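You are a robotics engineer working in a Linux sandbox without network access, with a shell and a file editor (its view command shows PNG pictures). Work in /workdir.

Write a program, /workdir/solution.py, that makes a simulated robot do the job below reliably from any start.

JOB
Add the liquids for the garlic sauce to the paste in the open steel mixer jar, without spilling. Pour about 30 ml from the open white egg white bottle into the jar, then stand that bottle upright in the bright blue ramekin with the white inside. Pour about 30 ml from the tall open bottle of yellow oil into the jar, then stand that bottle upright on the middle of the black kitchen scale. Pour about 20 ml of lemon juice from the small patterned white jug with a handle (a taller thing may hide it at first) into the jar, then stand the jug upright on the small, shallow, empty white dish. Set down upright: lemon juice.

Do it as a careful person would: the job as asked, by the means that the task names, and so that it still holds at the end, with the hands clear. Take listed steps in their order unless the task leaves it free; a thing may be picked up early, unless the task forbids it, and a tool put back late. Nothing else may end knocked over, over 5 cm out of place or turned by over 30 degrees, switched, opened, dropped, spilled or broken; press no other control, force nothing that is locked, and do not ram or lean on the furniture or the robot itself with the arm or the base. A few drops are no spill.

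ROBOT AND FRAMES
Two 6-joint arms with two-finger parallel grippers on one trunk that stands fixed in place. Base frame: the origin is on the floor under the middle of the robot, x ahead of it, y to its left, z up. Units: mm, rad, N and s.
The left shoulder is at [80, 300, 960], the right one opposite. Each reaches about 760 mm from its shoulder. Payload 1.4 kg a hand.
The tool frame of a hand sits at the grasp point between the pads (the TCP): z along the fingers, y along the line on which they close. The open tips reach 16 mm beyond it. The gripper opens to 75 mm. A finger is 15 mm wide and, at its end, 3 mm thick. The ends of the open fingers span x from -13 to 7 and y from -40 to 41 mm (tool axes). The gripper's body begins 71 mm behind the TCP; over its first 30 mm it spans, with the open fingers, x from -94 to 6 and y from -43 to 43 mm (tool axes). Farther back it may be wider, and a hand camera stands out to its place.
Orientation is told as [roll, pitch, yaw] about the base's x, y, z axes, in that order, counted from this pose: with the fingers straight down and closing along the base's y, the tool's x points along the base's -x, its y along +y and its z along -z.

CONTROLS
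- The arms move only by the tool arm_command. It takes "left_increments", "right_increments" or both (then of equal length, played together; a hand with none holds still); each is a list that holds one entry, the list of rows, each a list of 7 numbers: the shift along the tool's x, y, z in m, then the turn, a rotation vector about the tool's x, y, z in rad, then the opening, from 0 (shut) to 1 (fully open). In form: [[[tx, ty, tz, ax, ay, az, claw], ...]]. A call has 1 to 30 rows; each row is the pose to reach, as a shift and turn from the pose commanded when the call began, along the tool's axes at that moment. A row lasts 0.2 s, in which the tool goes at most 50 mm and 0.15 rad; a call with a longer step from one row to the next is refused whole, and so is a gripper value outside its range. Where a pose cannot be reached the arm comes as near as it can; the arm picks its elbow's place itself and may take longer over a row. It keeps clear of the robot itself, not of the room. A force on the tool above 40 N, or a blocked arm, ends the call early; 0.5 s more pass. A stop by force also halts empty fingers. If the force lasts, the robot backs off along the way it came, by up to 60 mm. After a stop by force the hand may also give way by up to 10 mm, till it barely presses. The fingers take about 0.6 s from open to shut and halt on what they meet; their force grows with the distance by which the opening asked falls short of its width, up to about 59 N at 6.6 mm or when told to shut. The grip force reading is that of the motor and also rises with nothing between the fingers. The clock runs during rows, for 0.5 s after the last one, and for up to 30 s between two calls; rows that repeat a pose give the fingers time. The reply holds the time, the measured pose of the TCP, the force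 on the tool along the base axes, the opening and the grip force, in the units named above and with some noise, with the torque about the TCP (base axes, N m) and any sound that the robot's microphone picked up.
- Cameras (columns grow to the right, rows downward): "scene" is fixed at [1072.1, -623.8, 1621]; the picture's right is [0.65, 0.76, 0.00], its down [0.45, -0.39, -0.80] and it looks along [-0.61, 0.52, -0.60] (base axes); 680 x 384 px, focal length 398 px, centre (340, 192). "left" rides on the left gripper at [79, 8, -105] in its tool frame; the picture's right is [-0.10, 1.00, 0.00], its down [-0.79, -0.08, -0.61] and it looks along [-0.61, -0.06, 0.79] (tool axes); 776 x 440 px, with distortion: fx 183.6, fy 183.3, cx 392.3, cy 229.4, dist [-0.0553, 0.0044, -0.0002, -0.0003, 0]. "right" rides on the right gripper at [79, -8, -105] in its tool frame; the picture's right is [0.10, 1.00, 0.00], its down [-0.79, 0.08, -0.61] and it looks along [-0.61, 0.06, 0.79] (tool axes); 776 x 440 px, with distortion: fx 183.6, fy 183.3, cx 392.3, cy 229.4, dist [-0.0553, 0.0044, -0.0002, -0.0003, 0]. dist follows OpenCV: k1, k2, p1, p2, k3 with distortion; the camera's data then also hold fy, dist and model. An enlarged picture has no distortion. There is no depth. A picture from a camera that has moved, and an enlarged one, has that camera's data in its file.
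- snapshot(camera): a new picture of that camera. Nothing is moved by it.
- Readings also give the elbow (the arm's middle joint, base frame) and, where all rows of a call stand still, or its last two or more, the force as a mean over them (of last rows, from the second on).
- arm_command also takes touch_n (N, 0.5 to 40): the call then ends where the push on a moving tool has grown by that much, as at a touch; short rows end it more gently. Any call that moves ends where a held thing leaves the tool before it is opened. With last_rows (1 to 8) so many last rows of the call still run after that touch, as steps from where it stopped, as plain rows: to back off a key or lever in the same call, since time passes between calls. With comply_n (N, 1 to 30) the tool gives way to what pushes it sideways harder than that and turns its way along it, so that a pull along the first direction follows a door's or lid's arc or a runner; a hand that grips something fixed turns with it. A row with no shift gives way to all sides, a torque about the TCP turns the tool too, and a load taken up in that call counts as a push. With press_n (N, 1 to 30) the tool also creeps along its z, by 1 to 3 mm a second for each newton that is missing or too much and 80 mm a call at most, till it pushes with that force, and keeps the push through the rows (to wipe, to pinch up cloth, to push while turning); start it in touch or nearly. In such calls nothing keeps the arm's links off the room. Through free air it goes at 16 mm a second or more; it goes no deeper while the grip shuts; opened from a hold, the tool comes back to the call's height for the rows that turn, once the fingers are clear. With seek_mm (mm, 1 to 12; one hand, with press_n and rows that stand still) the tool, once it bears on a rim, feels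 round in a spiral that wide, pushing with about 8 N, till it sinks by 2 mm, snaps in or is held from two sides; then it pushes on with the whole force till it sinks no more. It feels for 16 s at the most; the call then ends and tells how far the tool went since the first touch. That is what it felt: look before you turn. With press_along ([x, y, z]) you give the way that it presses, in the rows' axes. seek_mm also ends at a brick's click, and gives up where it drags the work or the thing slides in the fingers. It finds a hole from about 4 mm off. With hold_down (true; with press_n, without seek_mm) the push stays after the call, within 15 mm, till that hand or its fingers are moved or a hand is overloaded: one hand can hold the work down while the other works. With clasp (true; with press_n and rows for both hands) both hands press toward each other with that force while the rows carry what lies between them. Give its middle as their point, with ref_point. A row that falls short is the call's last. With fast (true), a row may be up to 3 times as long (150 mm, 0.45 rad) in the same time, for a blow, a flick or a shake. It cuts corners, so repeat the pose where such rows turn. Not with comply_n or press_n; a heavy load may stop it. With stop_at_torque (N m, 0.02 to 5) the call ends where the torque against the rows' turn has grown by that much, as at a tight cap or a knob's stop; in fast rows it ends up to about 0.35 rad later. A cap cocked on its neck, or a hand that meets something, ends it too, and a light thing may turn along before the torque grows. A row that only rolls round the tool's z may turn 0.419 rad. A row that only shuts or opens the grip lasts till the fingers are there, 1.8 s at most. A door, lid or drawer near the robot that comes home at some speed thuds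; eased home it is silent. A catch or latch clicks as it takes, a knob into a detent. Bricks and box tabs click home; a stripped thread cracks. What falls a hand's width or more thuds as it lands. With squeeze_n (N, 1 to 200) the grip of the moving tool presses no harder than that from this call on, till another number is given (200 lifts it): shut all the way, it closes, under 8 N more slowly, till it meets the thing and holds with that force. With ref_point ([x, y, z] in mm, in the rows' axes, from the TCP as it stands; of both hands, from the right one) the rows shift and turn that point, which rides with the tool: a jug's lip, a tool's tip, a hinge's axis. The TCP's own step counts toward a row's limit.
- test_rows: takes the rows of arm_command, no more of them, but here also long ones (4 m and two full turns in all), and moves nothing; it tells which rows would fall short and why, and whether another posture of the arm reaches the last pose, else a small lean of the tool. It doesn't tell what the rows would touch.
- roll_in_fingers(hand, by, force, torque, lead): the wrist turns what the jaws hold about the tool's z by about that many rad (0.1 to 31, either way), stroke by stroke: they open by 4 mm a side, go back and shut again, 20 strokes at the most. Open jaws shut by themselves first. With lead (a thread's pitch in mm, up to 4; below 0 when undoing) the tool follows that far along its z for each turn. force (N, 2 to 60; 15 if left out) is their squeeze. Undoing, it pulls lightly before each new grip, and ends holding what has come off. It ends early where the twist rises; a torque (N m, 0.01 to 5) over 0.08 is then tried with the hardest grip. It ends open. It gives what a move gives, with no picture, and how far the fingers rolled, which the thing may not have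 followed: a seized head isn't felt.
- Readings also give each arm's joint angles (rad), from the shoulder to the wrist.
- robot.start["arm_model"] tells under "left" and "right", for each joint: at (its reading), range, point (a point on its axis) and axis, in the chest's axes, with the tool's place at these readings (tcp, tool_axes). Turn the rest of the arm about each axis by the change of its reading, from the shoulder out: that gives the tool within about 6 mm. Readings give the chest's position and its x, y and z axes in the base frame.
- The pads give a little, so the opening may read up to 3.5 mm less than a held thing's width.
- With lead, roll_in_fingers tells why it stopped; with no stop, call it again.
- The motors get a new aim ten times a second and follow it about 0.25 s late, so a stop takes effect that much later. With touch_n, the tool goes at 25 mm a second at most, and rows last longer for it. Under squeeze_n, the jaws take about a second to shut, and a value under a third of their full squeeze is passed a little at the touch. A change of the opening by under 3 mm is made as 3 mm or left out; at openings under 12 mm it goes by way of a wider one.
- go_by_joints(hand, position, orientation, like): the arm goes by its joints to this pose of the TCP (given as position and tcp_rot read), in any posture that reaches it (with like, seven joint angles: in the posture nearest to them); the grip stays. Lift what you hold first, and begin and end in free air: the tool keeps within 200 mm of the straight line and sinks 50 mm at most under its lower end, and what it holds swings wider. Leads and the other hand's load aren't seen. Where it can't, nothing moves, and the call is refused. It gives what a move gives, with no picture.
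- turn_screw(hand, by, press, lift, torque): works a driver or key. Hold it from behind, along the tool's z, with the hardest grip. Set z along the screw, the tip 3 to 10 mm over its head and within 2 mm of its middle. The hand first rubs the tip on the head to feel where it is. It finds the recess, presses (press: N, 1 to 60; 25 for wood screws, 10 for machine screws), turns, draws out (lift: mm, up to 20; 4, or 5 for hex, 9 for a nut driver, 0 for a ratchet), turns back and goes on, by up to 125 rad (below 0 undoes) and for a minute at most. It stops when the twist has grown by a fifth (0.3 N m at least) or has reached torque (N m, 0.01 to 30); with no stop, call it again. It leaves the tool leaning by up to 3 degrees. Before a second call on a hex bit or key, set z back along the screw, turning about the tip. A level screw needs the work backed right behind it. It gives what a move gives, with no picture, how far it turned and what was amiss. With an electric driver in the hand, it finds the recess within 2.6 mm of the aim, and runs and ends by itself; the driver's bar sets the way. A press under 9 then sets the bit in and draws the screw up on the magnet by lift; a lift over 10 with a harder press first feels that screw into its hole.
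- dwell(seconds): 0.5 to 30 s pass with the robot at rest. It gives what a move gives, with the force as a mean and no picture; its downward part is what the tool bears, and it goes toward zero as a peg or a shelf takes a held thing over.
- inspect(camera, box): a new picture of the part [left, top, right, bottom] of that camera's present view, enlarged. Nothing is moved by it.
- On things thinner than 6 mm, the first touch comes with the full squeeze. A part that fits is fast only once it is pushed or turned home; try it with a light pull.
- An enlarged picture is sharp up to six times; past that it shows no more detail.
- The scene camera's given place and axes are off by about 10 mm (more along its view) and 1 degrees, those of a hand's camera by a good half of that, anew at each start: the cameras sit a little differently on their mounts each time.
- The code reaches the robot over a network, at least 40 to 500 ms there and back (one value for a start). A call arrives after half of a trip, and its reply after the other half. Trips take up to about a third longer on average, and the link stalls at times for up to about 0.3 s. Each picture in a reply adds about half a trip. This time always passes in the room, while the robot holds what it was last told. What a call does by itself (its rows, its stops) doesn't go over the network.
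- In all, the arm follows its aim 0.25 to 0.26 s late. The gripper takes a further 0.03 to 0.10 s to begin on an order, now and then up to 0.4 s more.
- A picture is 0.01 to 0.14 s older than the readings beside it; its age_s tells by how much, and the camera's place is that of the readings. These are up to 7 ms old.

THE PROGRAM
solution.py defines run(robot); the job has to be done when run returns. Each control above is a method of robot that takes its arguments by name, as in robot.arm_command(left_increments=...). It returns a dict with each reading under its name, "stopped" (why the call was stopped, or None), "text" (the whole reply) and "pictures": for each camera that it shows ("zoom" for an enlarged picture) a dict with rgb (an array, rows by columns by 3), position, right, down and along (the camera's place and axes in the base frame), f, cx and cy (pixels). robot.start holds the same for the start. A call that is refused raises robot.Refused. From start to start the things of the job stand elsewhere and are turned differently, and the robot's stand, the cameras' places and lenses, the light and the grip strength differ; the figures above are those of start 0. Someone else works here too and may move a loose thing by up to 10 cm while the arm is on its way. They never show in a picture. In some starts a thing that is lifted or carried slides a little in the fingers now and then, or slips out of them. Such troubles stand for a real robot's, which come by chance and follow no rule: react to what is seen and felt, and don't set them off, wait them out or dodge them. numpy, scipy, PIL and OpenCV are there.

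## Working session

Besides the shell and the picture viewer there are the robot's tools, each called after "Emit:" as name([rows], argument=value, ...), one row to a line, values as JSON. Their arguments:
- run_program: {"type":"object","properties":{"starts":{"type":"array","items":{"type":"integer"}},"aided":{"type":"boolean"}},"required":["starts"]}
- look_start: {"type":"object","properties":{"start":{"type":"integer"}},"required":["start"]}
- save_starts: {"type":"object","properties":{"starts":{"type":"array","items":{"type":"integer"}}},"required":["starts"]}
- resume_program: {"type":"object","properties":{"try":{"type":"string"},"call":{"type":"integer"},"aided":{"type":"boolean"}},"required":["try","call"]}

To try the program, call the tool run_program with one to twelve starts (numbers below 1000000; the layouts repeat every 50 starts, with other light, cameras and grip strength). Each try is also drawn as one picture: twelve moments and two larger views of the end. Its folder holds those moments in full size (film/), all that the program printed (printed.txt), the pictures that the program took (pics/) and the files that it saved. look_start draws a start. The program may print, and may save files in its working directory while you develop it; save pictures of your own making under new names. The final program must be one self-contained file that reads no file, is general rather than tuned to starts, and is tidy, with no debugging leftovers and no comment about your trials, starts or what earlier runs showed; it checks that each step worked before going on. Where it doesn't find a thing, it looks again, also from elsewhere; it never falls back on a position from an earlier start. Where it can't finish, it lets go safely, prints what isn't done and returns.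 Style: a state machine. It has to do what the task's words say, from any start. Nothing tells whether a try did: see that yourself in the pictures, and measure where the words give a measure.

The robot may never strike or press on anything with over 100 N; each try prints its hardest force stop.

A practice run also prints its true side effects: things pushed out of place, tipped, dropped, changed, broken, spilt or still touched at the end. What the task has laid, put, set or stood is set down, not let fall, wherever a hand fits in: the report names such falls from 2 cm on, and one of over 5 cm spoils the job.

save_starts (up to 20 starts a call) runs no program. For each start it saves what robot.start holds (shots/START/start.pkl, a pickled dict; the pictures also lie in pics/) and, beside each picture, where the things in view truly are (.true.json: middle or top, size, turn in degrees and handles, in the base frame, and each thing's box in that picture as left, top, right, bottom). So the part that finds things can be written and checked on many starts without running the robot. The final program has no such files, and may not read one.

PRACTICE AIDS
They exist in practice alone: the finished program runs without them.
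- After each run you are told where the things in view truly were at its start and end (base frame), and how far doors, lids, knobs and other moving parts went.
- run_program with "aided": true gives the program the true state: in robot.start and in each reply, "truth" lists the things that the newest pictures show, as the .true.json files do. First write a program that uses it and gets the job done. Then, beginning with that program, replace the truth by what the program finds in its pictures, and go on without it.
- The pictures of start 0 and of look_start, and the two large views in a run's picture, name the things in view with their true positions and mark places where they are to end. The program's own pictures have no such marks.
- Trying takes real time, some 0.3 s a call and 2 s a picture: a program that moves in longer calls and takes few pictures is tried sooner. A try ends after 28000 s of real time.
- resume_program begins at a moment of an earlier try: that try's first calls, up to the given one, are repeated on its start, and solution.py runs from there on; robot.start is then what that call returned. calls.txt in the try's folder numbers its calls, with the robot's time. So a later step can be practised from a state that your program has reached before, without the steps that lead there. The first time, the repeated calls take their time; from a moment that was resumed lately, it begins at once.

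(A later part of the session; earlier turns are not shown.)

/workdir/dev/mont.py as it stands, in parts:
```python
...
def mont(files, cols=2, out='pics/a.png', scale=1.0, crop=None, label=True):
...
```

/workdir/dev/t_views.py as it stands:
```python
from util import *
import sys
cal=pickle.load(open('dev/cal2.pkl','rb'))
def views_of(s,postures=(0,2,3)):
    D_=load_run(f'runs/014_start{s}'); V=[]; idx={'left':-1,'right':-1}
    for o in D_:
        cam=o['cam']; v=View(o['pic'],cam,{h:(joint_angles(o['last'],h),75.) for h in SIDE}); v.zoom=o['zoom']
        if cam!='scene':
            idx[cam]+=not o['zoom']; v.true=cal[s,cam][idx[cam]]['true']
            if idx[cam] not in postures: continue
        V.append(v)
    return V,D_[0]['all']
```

View /workdir/pics/a.png

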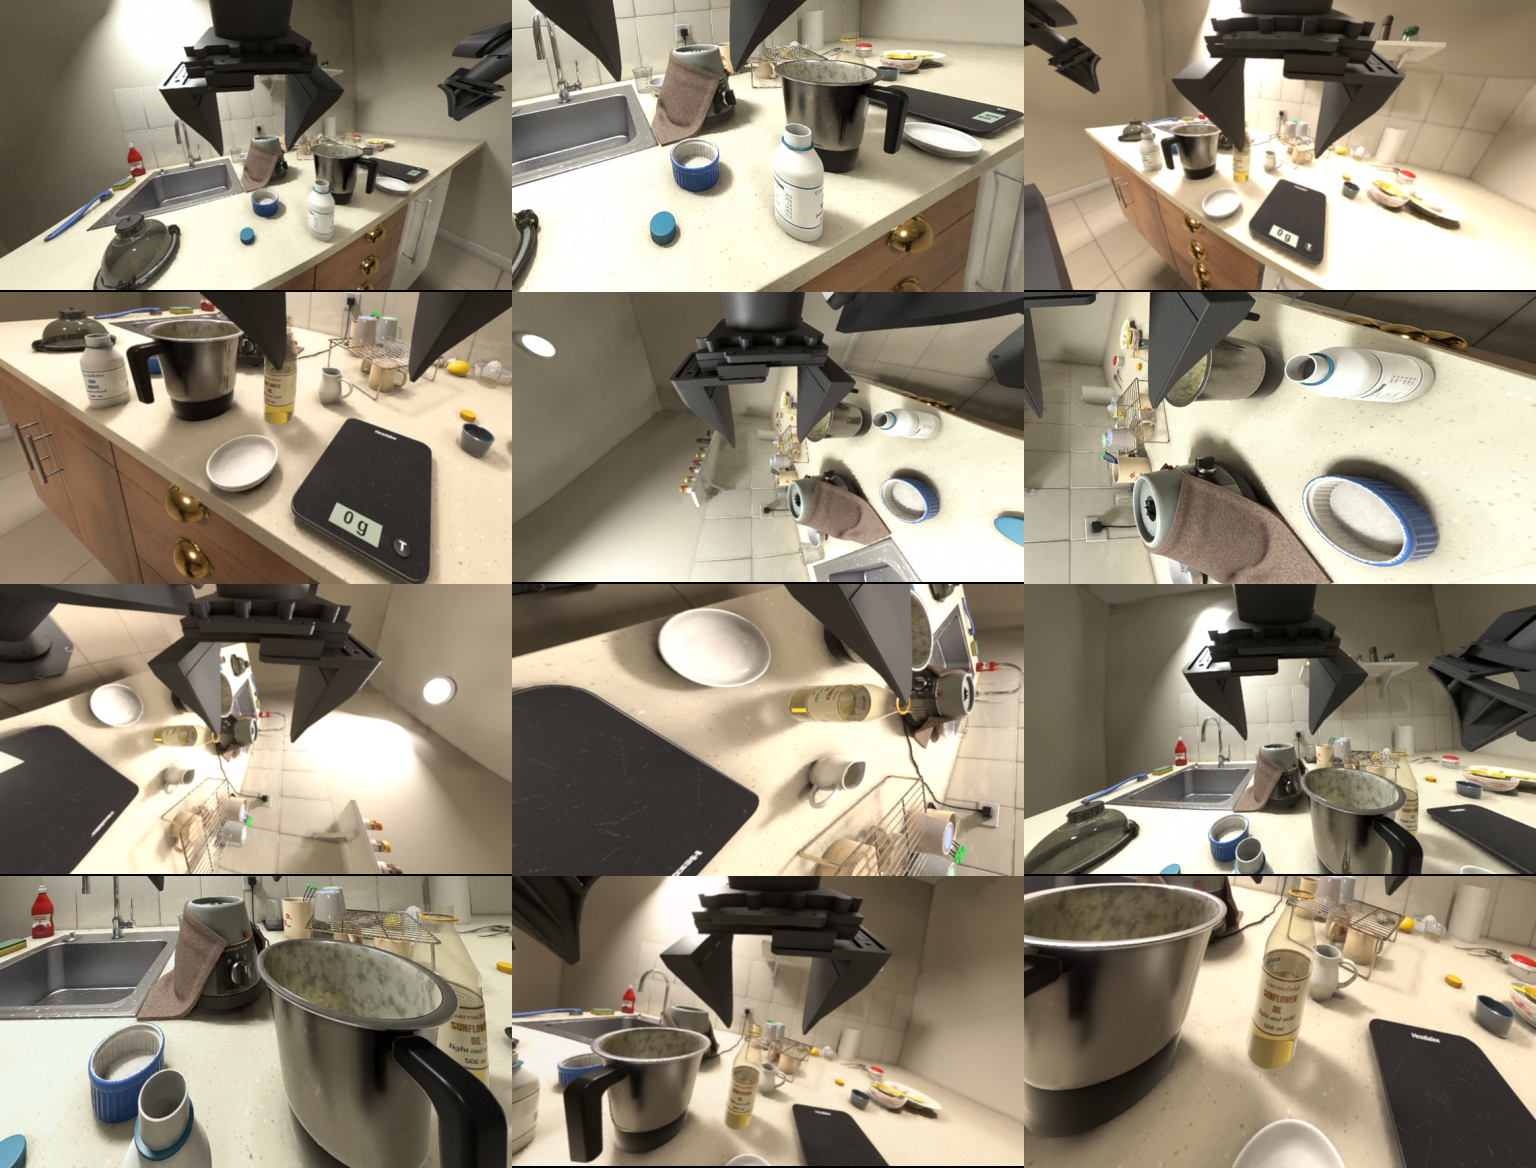

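```bash
cd /workdir; python3 dev/t_search.py 0 19 2>&1 | grep -E "True|False|shift|rror" | cut -c1-150 | tail -5
python3 - <<'E'
import sys; sys.path.insert(0,'/workdir/dev')
from util import *
import glob
fs=sorted(glob.glob('runs/016_start9/pics/*.png'))
ims=[cv2.imread(f)[::-1,::-1].copy() for f in fs[18:24]+fs[26:32]]
mont(ims,3,scale=0.66)
E
```

```text
AttributeError: 'Thing' object has no attribute 'debug'
```

View /workdir/pics/a.png

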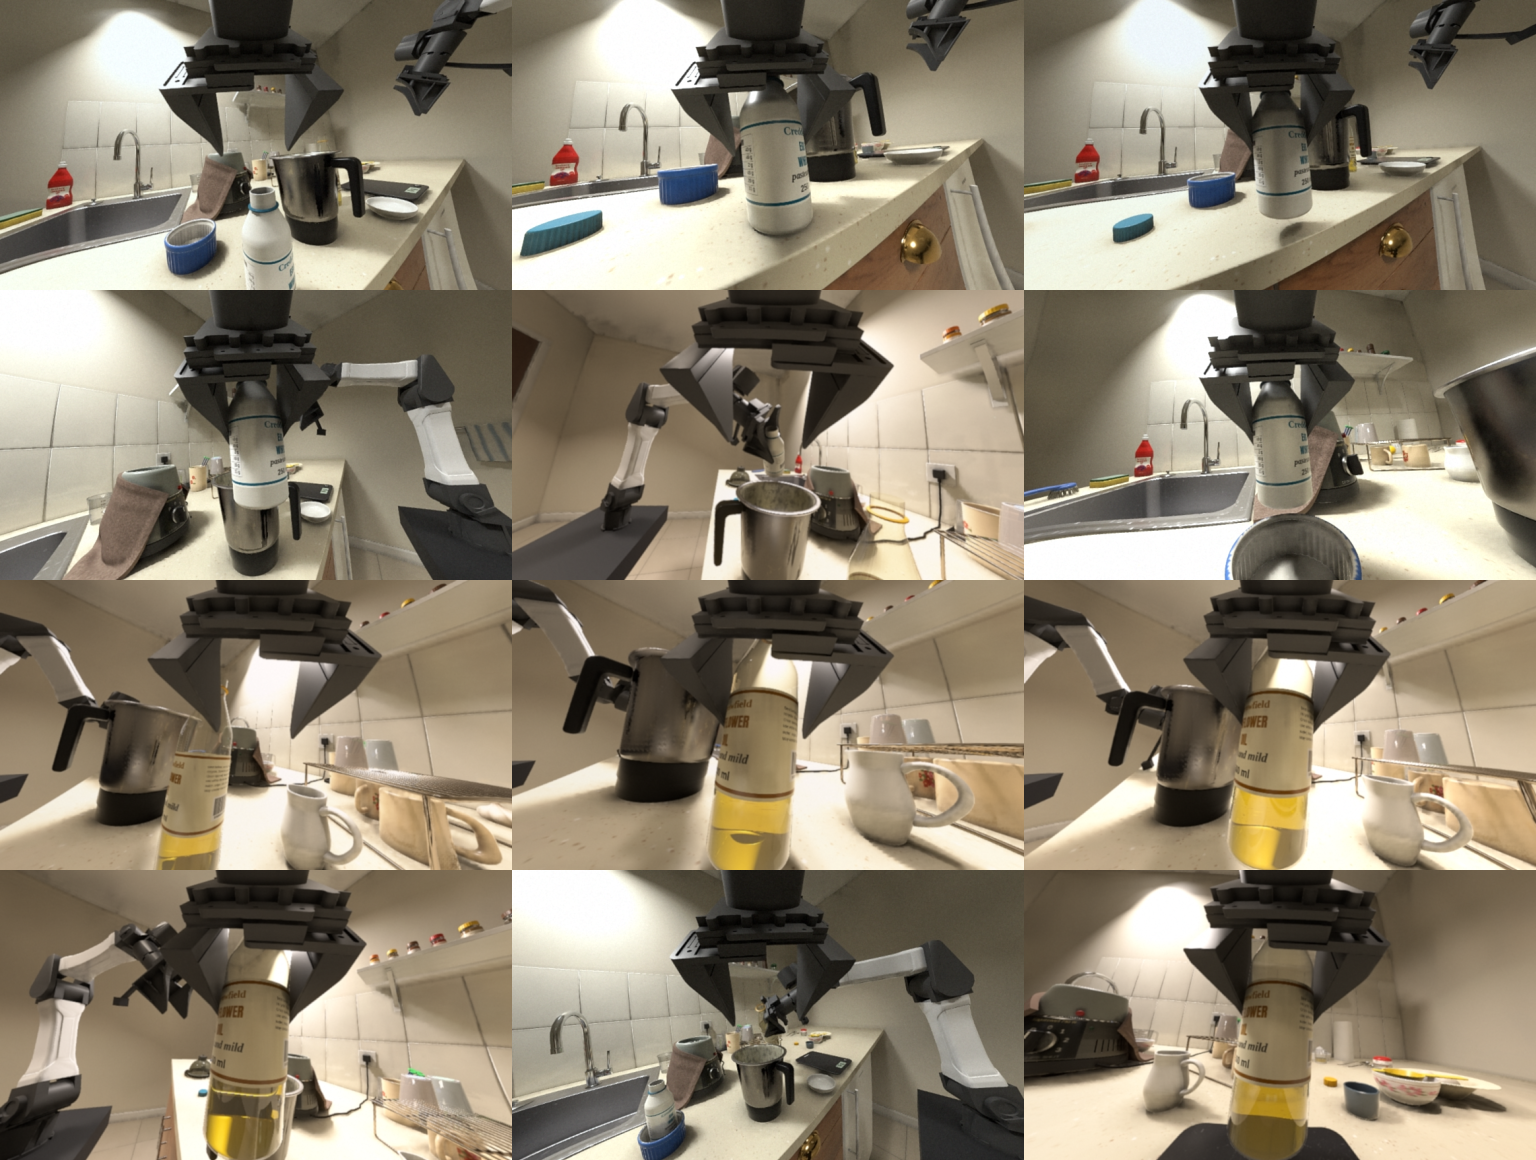

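```bash
cd /workdir && ls && wc -l src/*.py dev/*.py
```

```text
dev
pics
runs
shots
solution.py
src
start0
   154 src/10_geometry.py
   140 src/20_shapes.py
    34 src/25_robot_shape.py
   240 src/30_vision.py
    90 src/35_search.py
   176 src/40_world.py
   152 src/50_rig.py
   225 src/60_plan.py
   198 src/80_job.py
     4 dev/build.py
    24 dev/data.py
    39 dev/harness.py
    73 dev/kin.py
    22 dev/mont.py
   129 dev/rig.py
    31 dev/run014.py
  1409 dev/sol.py
    48 dev/t_cal.py
    35 dev/t_cal2.py
    16 dev/t_cal3.py
    21 dev/t_cal4.py
    20 dev/t_cal5.py
    17 dev/t_col.py
    14 dev/t_fing.py
    10 dev/t_fing2.py
    21 dev/t_fit.py
    18 dev/t_grip.py
     9 dev/t_log.py
    48 dev/t_manh.py
    24 dev/t_plan.py
    17 dev/t_prof.py
    25 dev/t_rect.py
    38 dev/t_res.py
    22 dev/t_sag.py
    15 dev/t_search.py
    22 dev/t_show.py
     7 dev/t_v.py
    12 dev/t_views.py
    29 dev/util.py
    12 dev/views.py
  3640 total
```

```bash
cd /workdir && cat src/10_geometry.py src/20_shapes.py src/25_robot_shape.py
```

```text
import itertools
import math

import cv2
import numpy as np
from scipy.optimize import least_squares
from scipy.spatial import cKDTree
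from scipy.spatial.transform import Rotation

# ---------------------------------------------------------------- geometry (mm, rad)

X, Y, Z = np.eye(3)
DEG = math.pi / 180
COUNTER = 900.0


def unit(v):
    return v / np.maximum(np.linalg.norm(v, axis=-1, keepdims=True), 1e-9)


def rot(axis, angle):
    """Rotation matrices about one axis, for any array of angles."""
    cross = np.cross(np.eye(3), axis)
    angle = np.asarray(angle, float)[..., None, None]
    return np.eye(3) + np.sin(angle) * cross + (1 - np.cos(angle)) * (cross @ cross)


def turn(vector):
    return Rotation.from_rotvec(vector).as_matrix()


def turn_of(matrix):
    return Rotation.from_matrix(matrix).as_rotvec()


def pose(R=np.eye(3), p=(0, 0, 0)):
    R, p = np.asarray(R, float), np.asarray(p, float)
    T = np.zeros(np.broadcast_shapes(R.shape[:-2], p.shape[:-1]) + (4, 4))
    T[..., :3, :3], T[..., :3, 3], T[..., 3, 3] = R, p, 1
    return T


def shift(*p):
    return pose(p=p if len(p) == 3 else p[0])


def inv(T):
    back = np.swapaxes(T[..., :3, :3], -1, -2)
    return pose(back, -(back @ T[..., :3, 3:])[..., 0])


def apply(T, points):
    points = np.asarray(points, float)
    return points @ np.swapaxes(T[..., :3, :3], -1, -2) + (T[..., None, :3, 3] if points.ndim > 1 else T[..., :3, 3])


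def nudged(T, delta):
    """T shifted by delta[:3] and turned about its origin by delta[3:], both in base axes."""
    return pose(turn(delta[..., 3:]) @ T[..., :3, :3], T[..., :3, 3] + delta[..., :3])


def difference(A, B):
    """The delta that nudges B onto A."""
    return np.concatenate([A[..., :3, 3] - B[..., :3, 3], turn_of(A[..., :3, :3] @ np.swapaxes(B[..., :3, :3], -1, -2))], -1)


def between(A, B, count=12):
    return nudged(A, np.linspace(0, 1, count)[:, None] * difference(B, A))


def polar(radius, angle, z=0.0):
    return np.stack(np.broadcast_arrays(radius * np.cos(angle), radius * np.sin(angle), z), -1)


def azimuth(v):
    return np.arctan2(v[..., 1], v[..., 0])


def wrap(angle):
    return (angle + math.pi) % (2 * math.pi) - math.pi


def lean(T):
    """The angle between a frame's z and the vertical."""
    return math.acos(np.clip(T[2, 2], -1, 1))


def heading(bearing, dip, roll=0.0):
    """Tool axes with the fingers pointing along a bearing, dipped below level, and the camera underneath."""
    return rot(Z, bearing) @ rot(Y, math.pi / 2 + np.asarray(dip)) @ rot(Z, roll)


def along(line, step):
    """Evenly spaced points on a polyline, and its direction at each."""
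    line = np.asarray(line, float)
    run = np.r_[0, np.cumsum(np.linalg.norm(np.diff(line, axis=0), axis=1))]
    count = max(1, round(run[-1] / step))
    at = (np.arange(count) + 0.5) * run[-1] / count
    points = np.stack([np.interp(at, run, column) for column in line.T], -1)
    return points, unit(np.diff(line, axis=0))[np.searchsorted(run, at) - 1]


# ---------------------------------------------------------------- arm kinematics

SIDE = {'left': 1.0, 'right': -1.0}
UPPER_ARM, FOREARM, FOREARM_BEND, WRIST = 264.0, 252.2, 0.2402, 74.0
WRIST_TO_TCP = np.array([44.0, 0.0, 166.4])
JOINT_RANGE = np.array([[-2.583, 3.019], [-1.536, 2.059], [0.035, 3.054],
                        [-1.536, 1.536], [0.035, 3.107], [-2.059, 2.059]])


def arm_base(hand):
    return np.array([60.0, 300.0 * SIDE[hand], 960.0])


def chain(hand, q):
    """Tool poses and the places of shoulder, elbow, forearm end and wrist for arrays of joint angles."""
    q, side = np.asarray(q, float), SIDE[hand]
    bearing = -side * q[..., 0]
    pitch = q[..., 1] + q[..., 2] + q[..., 3]
    links = [arm_base(hand) + polar(20.0, bearing)]
    for length, angle in (UPPER_ARM, q[..., 1]), (FOREARM, q[..., 1] + q[..., 2] - FOREARM_BEND), (WRIST, pitch):
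        links.append(links[-1] + length * polar(np.sin(angle), bearing, np.cos(angle)))
    R = rot(Z, bearing) @ rot(Y, pitch) @ rot(X, side * (math.pi / 2 - q[..., 4])) @ rot(Z, -side * q[..., 5])
    return pose(R, links[-1] + R @ WRIST_TO_TCP), np.stack(links, -2)


def forward(hand, q):
    return chain(hand, q)[0]


def room_in_range(q):
    return np.minimum(q - JOINT_RANGE[:, 0], JOINT_RANGE[:, 1] - q).min(-1)


def inverse(hand, T):
    """Joint angles for arrays of tool poses, and the angle left to the nearest limit (below 0: out of reach)."""
    side, R = SIDE[hand], T[..., :3, :3]
    wrist = T[..., :3, 3] - R @ WRIST_TO_TCP - arm_base(hand)
    bearing = azimuth(wrist)
    M = rot(Z, -bearing) @ R
    pitch = (np.arctan2(M[..., 0, 2], M[..., 2, 2]) + 0.8) % (2 * math.pi) - 0.8
    out = np.hypot(wrist[..., 0], wrist[..., 1]) - 20 - WRIST * np.sin(pitch)
    up = wrist[..., 2] - WRIST * np.cos(pitch)
    stretch = (out ** 2 + up ** 2 - UPPER_ARM ** 2 - FOREARM ** 2) / (2 * UPPER_ARM * FOREARM)
    bend = np.arccos(np.clip(stretch, -1, 1))
    shoulder = np.arctan2(out, up) - np.arctan2(FOREARM * np.sin(bend), UPPER_ARM + FOREARM * np.cos(bend))
    elbow = bend + FOREARM_BEND
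    q = np.stack([-side * bearing, shoulder, elbow, pitch - shoulder - elbow,
                  math.pi / 2 + side * np.arcsin(np.clip(M[..., 1, 2], -1, 1)),
                  -side * np.arctan2(M[..., 1, 0], M[..., 1, 1])], -1)
    return q, np.minimum(room_in_range(q), bend - 0.25 - np.maximum(stretch - 1, 0))


# ---------------------------------------------------------------- shapes of the things

# A cue is the change of (lightness, redness, yellowness) across an edge, or on a line against both its sides.
ANY, DARKER, LIGHTER, WHITER = (0, 0, 0), (-1, 0, 0), (1, 0, 0), (0.3, 0.3, 0.9)
BLUER, TEAL, YELLOW, BROWN = (-0.3, -0.3, -0.9), (-0.5, -1.0, -0.5), (0, 0.5, 1.0), (-0.7, 0.7, 0.4)


def circle(radius, z, step=9.0):
    return polar(radius, np.linspace(0, 2 * math.pi, max(8, round(2 * math.pi * radius / step)), endpoint=False), z)


def block(*spans, step=14.0):
    """Points on the faces of a box."""
    grid = np.stack(np.meshgrid(*[np.linspace(a, b, 2 + int((b - a) / step)) for a, b in spans]), -1).reshape(-1, 3)
    return grid[np.any((grid == grid.min(0)) | (grid == grid.max(0)), axis=1)]


class Shape:
    """The outline of a thing in its own frame, z up from the middle of its foot.

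    wall:    (radius, z) from foot to top, for a round thing
    outline: (lowest z, highest z, cue) of the stretches of the wall that show as a silhouette
    rings:   (radius, z, cue, width); width 0 is an edge, its cue holding on the side of the thing's middle
    wires:   (polyline, cue, width) fixed in the thing; an edge's cue holds on its left, seen from above
    tubes:   (polyline, radius, cue), such as a handle
    paint:   (colour, radius, z) of surfaces that face a camera
    body:    points on the surface, for a thing that is not round
    """

    def __init__(self, wall, outline=(), rings=(), wires=(), tubes=(), paint=(), body=None):
        self.wall = np.array(wall, float)
        self.outline, self.rings, self.wires, self.tubes, self.paint = outline, rings, wires, tubes, paint
        self.radius, self.height = self.wall.max(0)
        self.round, self.turnable = body is None, len(wires) + len(tubes) > 0
        if self.round:
            body = np.vstack([circle(r, z) for r, z in [self.wall[0], *along(self.wall, 9)[0], self.wall[-1]]])
        self.span = np.abs(body[:, :2]).max()
        self.parts = [body] + [(along(line, 7)[0][:, None] + radius * np.r_[np.eye(3), -np.eye(3)]).reshape(-1, 3)
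                               for line, radius, _ in tubes]

    def radius_at(self, z):
        return np.interp(z, self.wall[:, 1], self.wall[:, 0])

    def hides(self, points, eye, margin=-0.8):
        """Whether the lines from these points to the eye pass through the body."""
        ray = unit(eye - points)
        level = np.maximum(np.hypot(ray[:, 0], ray[:, 1]), 0.2)
        nearest = -(points[:, :2] * ray[:, :2]).sum(1) / level ** 2
        run = nearest[:, None] + np.linspace(-1, 1, 13) * self.radius / level[:, None]
        run = np.clip(run, 2.0, np.linalg.norm(eye - points, axis=1)[:, None])
        x, y, z = np.moveaxis(points[:, None] + run[..., None] * ray[:, None], -1, 0)
        return ((z > -margin) & (z < self.height + margin) & (np.hypot(x, y) < self.radius_at(z) + margin)).any(1)

    def round_edges(self, eye, step):
        bearing = azimuth(eye)
        wall, slope = along(self.wall, step)
        for low, high, cue in self.outline:
            keep = (wall[:, 1] > low) & (wall[:, 1] < high) & (slope[:, 1] > 0.3)
            (r, z), (dr, dz) = wall[keep].T, slope[keep].T
            cosine = (r + dr / dz * (eye[2] - z)) / max(math.hypot(*eye[:2]), 1.0)
            r, z, dr, dz, cosine = (a[np.abs(cosine) < 0.95] for a in (r, z, dr, dz, cosine))
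            for angle in bearing + np.arccos(cosine), bearing - np.arccos(cosine):
                yield polar(r, angle, z), polar(dr, angle, dz), polar(-dz, angle, dr), cue, 0
        for r, z, cue, width in self.rings:
            angle = bearing + np.linspace(0, 2 * math.pi, max(12, round(2 * math.pi * r / step)), endpoint=False)
            points = polar(r, angle, z)
            inward = polar(-0.2, angle, 1.0 if z < self.height / 2 else -1.0) if z < self.height - 4 else polar(-1.0, angle)
            yield points, polar(1.0, angle + math.pi / 2), inward, cue, width

    def turned_edges(self, eye, step):
        for line, cue, width in self.wires:
            points, direction = along(line, step)
            yield points, direction, np.cross(Z, direction), cue, width
        for line, radius, cue in self.tubes:
            points, direction = along(line, step)
            aside = unit(np.cross(direction, eye - points))
            for sign in 1, -1:
                yield points + sign * radius * aside, direction, -sign * aside, cue, 0

    def edges(self, eye, step, round_part=True, turned_part=True):
        """Rows of [point, direction, inward direction, cue, width] for the edges that an eye there sees."""
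        parts = [*(self.round_edges(eye, step) if round_part else ()),
                 *(self.turned_edges(eye, step) if turned_part else ())]
        rows = np.vstack([np.c_[p, d, i, np.tile([*cue, width], (len(p), 1))] for p, d, i, cue, width in parts])
        return rows[~self.hides(rows[:, :3], eye)]


def rounded_rectangle(half_x, half_y, corner, z):
    angle = np.linspace(0, math.pi / 2, 5)
    arcs = [polar(corner, angle + k * math.pi / 2, z) + [sx * (half_x - corner), sy * (half_y - corner), 0]
            for k, (sx, sy) in enumerate([(1, 1), (-1, 1), (-1, -1), (1, -1)])]
    return np.vstack(arcs + [arcs[0][:1]])


def upright_curve(points):
    return [(x, 0, z) for x, z in points]


def spout(radius):
    angle = np.linspace(-0.5, 0.5, 9)
    return polar(radius + 7.0 * np.exp(-(angle / 0.36) ** 2), angle, 79.5)


# The jug's spout points along its x, the jar's handle too; the scale's display lies toward its -x.
SHAPES = {
    'egg': Shape(
        [(25.5, 0), (28.2, 5), (28.2, 93), (26.5, 99), (15, 119), (15, 138)], [(4, 118, ANY), (124, 138, ANY)],
        [(26, 0.5, ANY, 0), (28.2, 21.4, TEAL, 2), (28.2, 78, TEAL, 2), (16.8, 121.5, TEAL, 3), (14.7, 138, ANY, 0)],
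        paint=[('white', 28, 10), ('white', 28, 87), ('white', 21, 109), ('white', 15, 131)]),
    'oil': Shape(
        [(28, 0), (30.8, 6), (30.8, 138), (13.5, 192), (13.5, 218)], [(4, 190, ANY)],
        [(28.5, 0.5, ANY, 0), (31, 44.6, BROWN, 2.5), (31, 110, BROWN, 2.5), (15.2, 201, YELLOW, 3)],
        paint=[('yellow', 30.8, 20), ('yellow', 30.8, 33)]),
    'jug': Shape(
        [(22, 0), (23, 3), (28.7, 22), (29.8, 29), (28.8, 38), (24.9, 55), (23.7, 64), (24.4, 80)], [(2, 70, ANY)],
        [(22.2, 0.5, ANY, 0), (23.5, 79.5, LIGHTER, 2.5)], [(spout(23.5), LIGHTER, 2.5)],
        [(upright_curve([(-28, 66.5), (-38, 69.5), (-50, 65), (-57.5, 54), (-56, 44), (-48, 33), (-38, 23), (-32, 21)]), 4.1, ANY)],
        [('white', 27, 16), ('white', 28, 40), ('white', 23.5, 64)]),
    'jar': Shape(
        [(52.8, 0), (52.8, 18), (55.3, 19), (55.3, 42), (57.5, 45), (59.7, 60), (70, 165), (80, 168), (80, 171)],
        [(1, 41, DARKER), (46, 160, ANY)],
        [(53, 0, DARKER, 0), (56, 42.6, LIGHTER, 0), (80, 169, ANY, 0), (71.5, 171, ANY, 0)],
        tubes=[(upright_curve([(100, 60), (103, 158)]), 9.0, DARKER), (upright_curve([(78, 156), (96, 156)]), 8.0, DARKER)],
        paint=[('black', 53.5, 10), ('black', 56, 30)]),
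    'ramekin': Shape(
        [(42.2, 0), (43.5, 38), (45, 40), (45, 44), (42.7, 46)], [(1, 44, BLUER)],
        [(42, 0, BLUER, 0), (42.7, 46, WHITER, 0)],
        paint=[('blue', 42.5, 10), ('blue', 43.5, 34)]),
    'dish': Shape(
        [(30, 0), (32, 3), (42, 10), (46.5, 20), (47.3, 25), (46, 26)], [(8, 25, ANY)],
        [(47.3, 25, ANY, 0), (42.3, 10.3, ANY, 0)],
        paint=[('white', 0, 10), ('white', 18, 12), ('white', -25, 12)]),
    'scale': Shape(
        [(1, 0), (1, 17)],
        wires=[(rounded_rectangle(110, 85, 18, 17), DARKER, 0),
               (rounded_rectangle(12.7, 30.5, 1, 18) - 85.3 * X, LIGHTER, 0)],
        paint=[('black', r, 18) for r in (-60, -30, 0, 40, 70)], body=block((-110, 110), (-85, 85), (17, 19))),
}


# ---------------------------------------------------------------- shape of the robot

FULL_OPENING = 75.0
# Along a finger: tool z, how far its back reaches in x, and its thickness.
FINGER = np.array([(16, -8, 3), (4, -19, 4.8), (-8, -30, 7.2), (-20, -42, 11.8), (-33, -55, 17), (-46, -85, 22), (-58, -94, 24)], float)


def hand_parts(hand, opening):
    """Points on the convex parts of a hand, in its tool frame: two fingers, palm, motor and camera."""
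    fingers = [np.array([(x, side * (opening / 2 + y), z) for z, back, thick in FINGER for y in (0, thick)
                         for x in np.linspace(7, back, 2 + int((7 - back) / 18))]) for side in (1, -1)]
    palm = block((-95, 7), (-43, 43), (-87, -62), step=18)
    motor = polar(30.0, np.arange(10)[:, None] * math.pi / 5, np.linspace(-90, -190, 5)).reshape(-1, 3) - 44 * X
    camera = np.vstack([block((74, 103), (-11, 11), (-135, -106)), [(x, 0, -122) for x in range(-10, 75, 14)]])
    return [*fingers, palm, motor, camera + 9 * SIDE[hand] * Y]


def finger_outline(opening):
    """The edges of both fingers that their own camera sees against the room."""
    wires = []
    for side in 1, -1:
        inner = [(back, side * (opening / 2 + 0.03 * (16 - z)), z) for z, back, _ in FINGER[3::-1]]
        outer = [(7, side * (opening / 2 + thick), z) for z, _, thick in FINGER[:6]]
        wires.append((np.array(inner + [(7, side * opening / 2, 16)] + outer) - [0.5, 0, 4.5], ANY, 0))
    return Shape([(0, 0), (0, 1)], wires=wires)


def link_parts(links):
    """Points round the upper arm, the forearm and the wrist."""
    ball = unit(block((-1, 1), (-1, 1), (-1, 1), step=2))
    return [(np.linspace(a, b, count)[:, None] + radius * ball).reshape(-1, 3)
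            for a, b, radius, count in zip(links, links[1:], (45, 40, 36), (9, 9, 3))]
```

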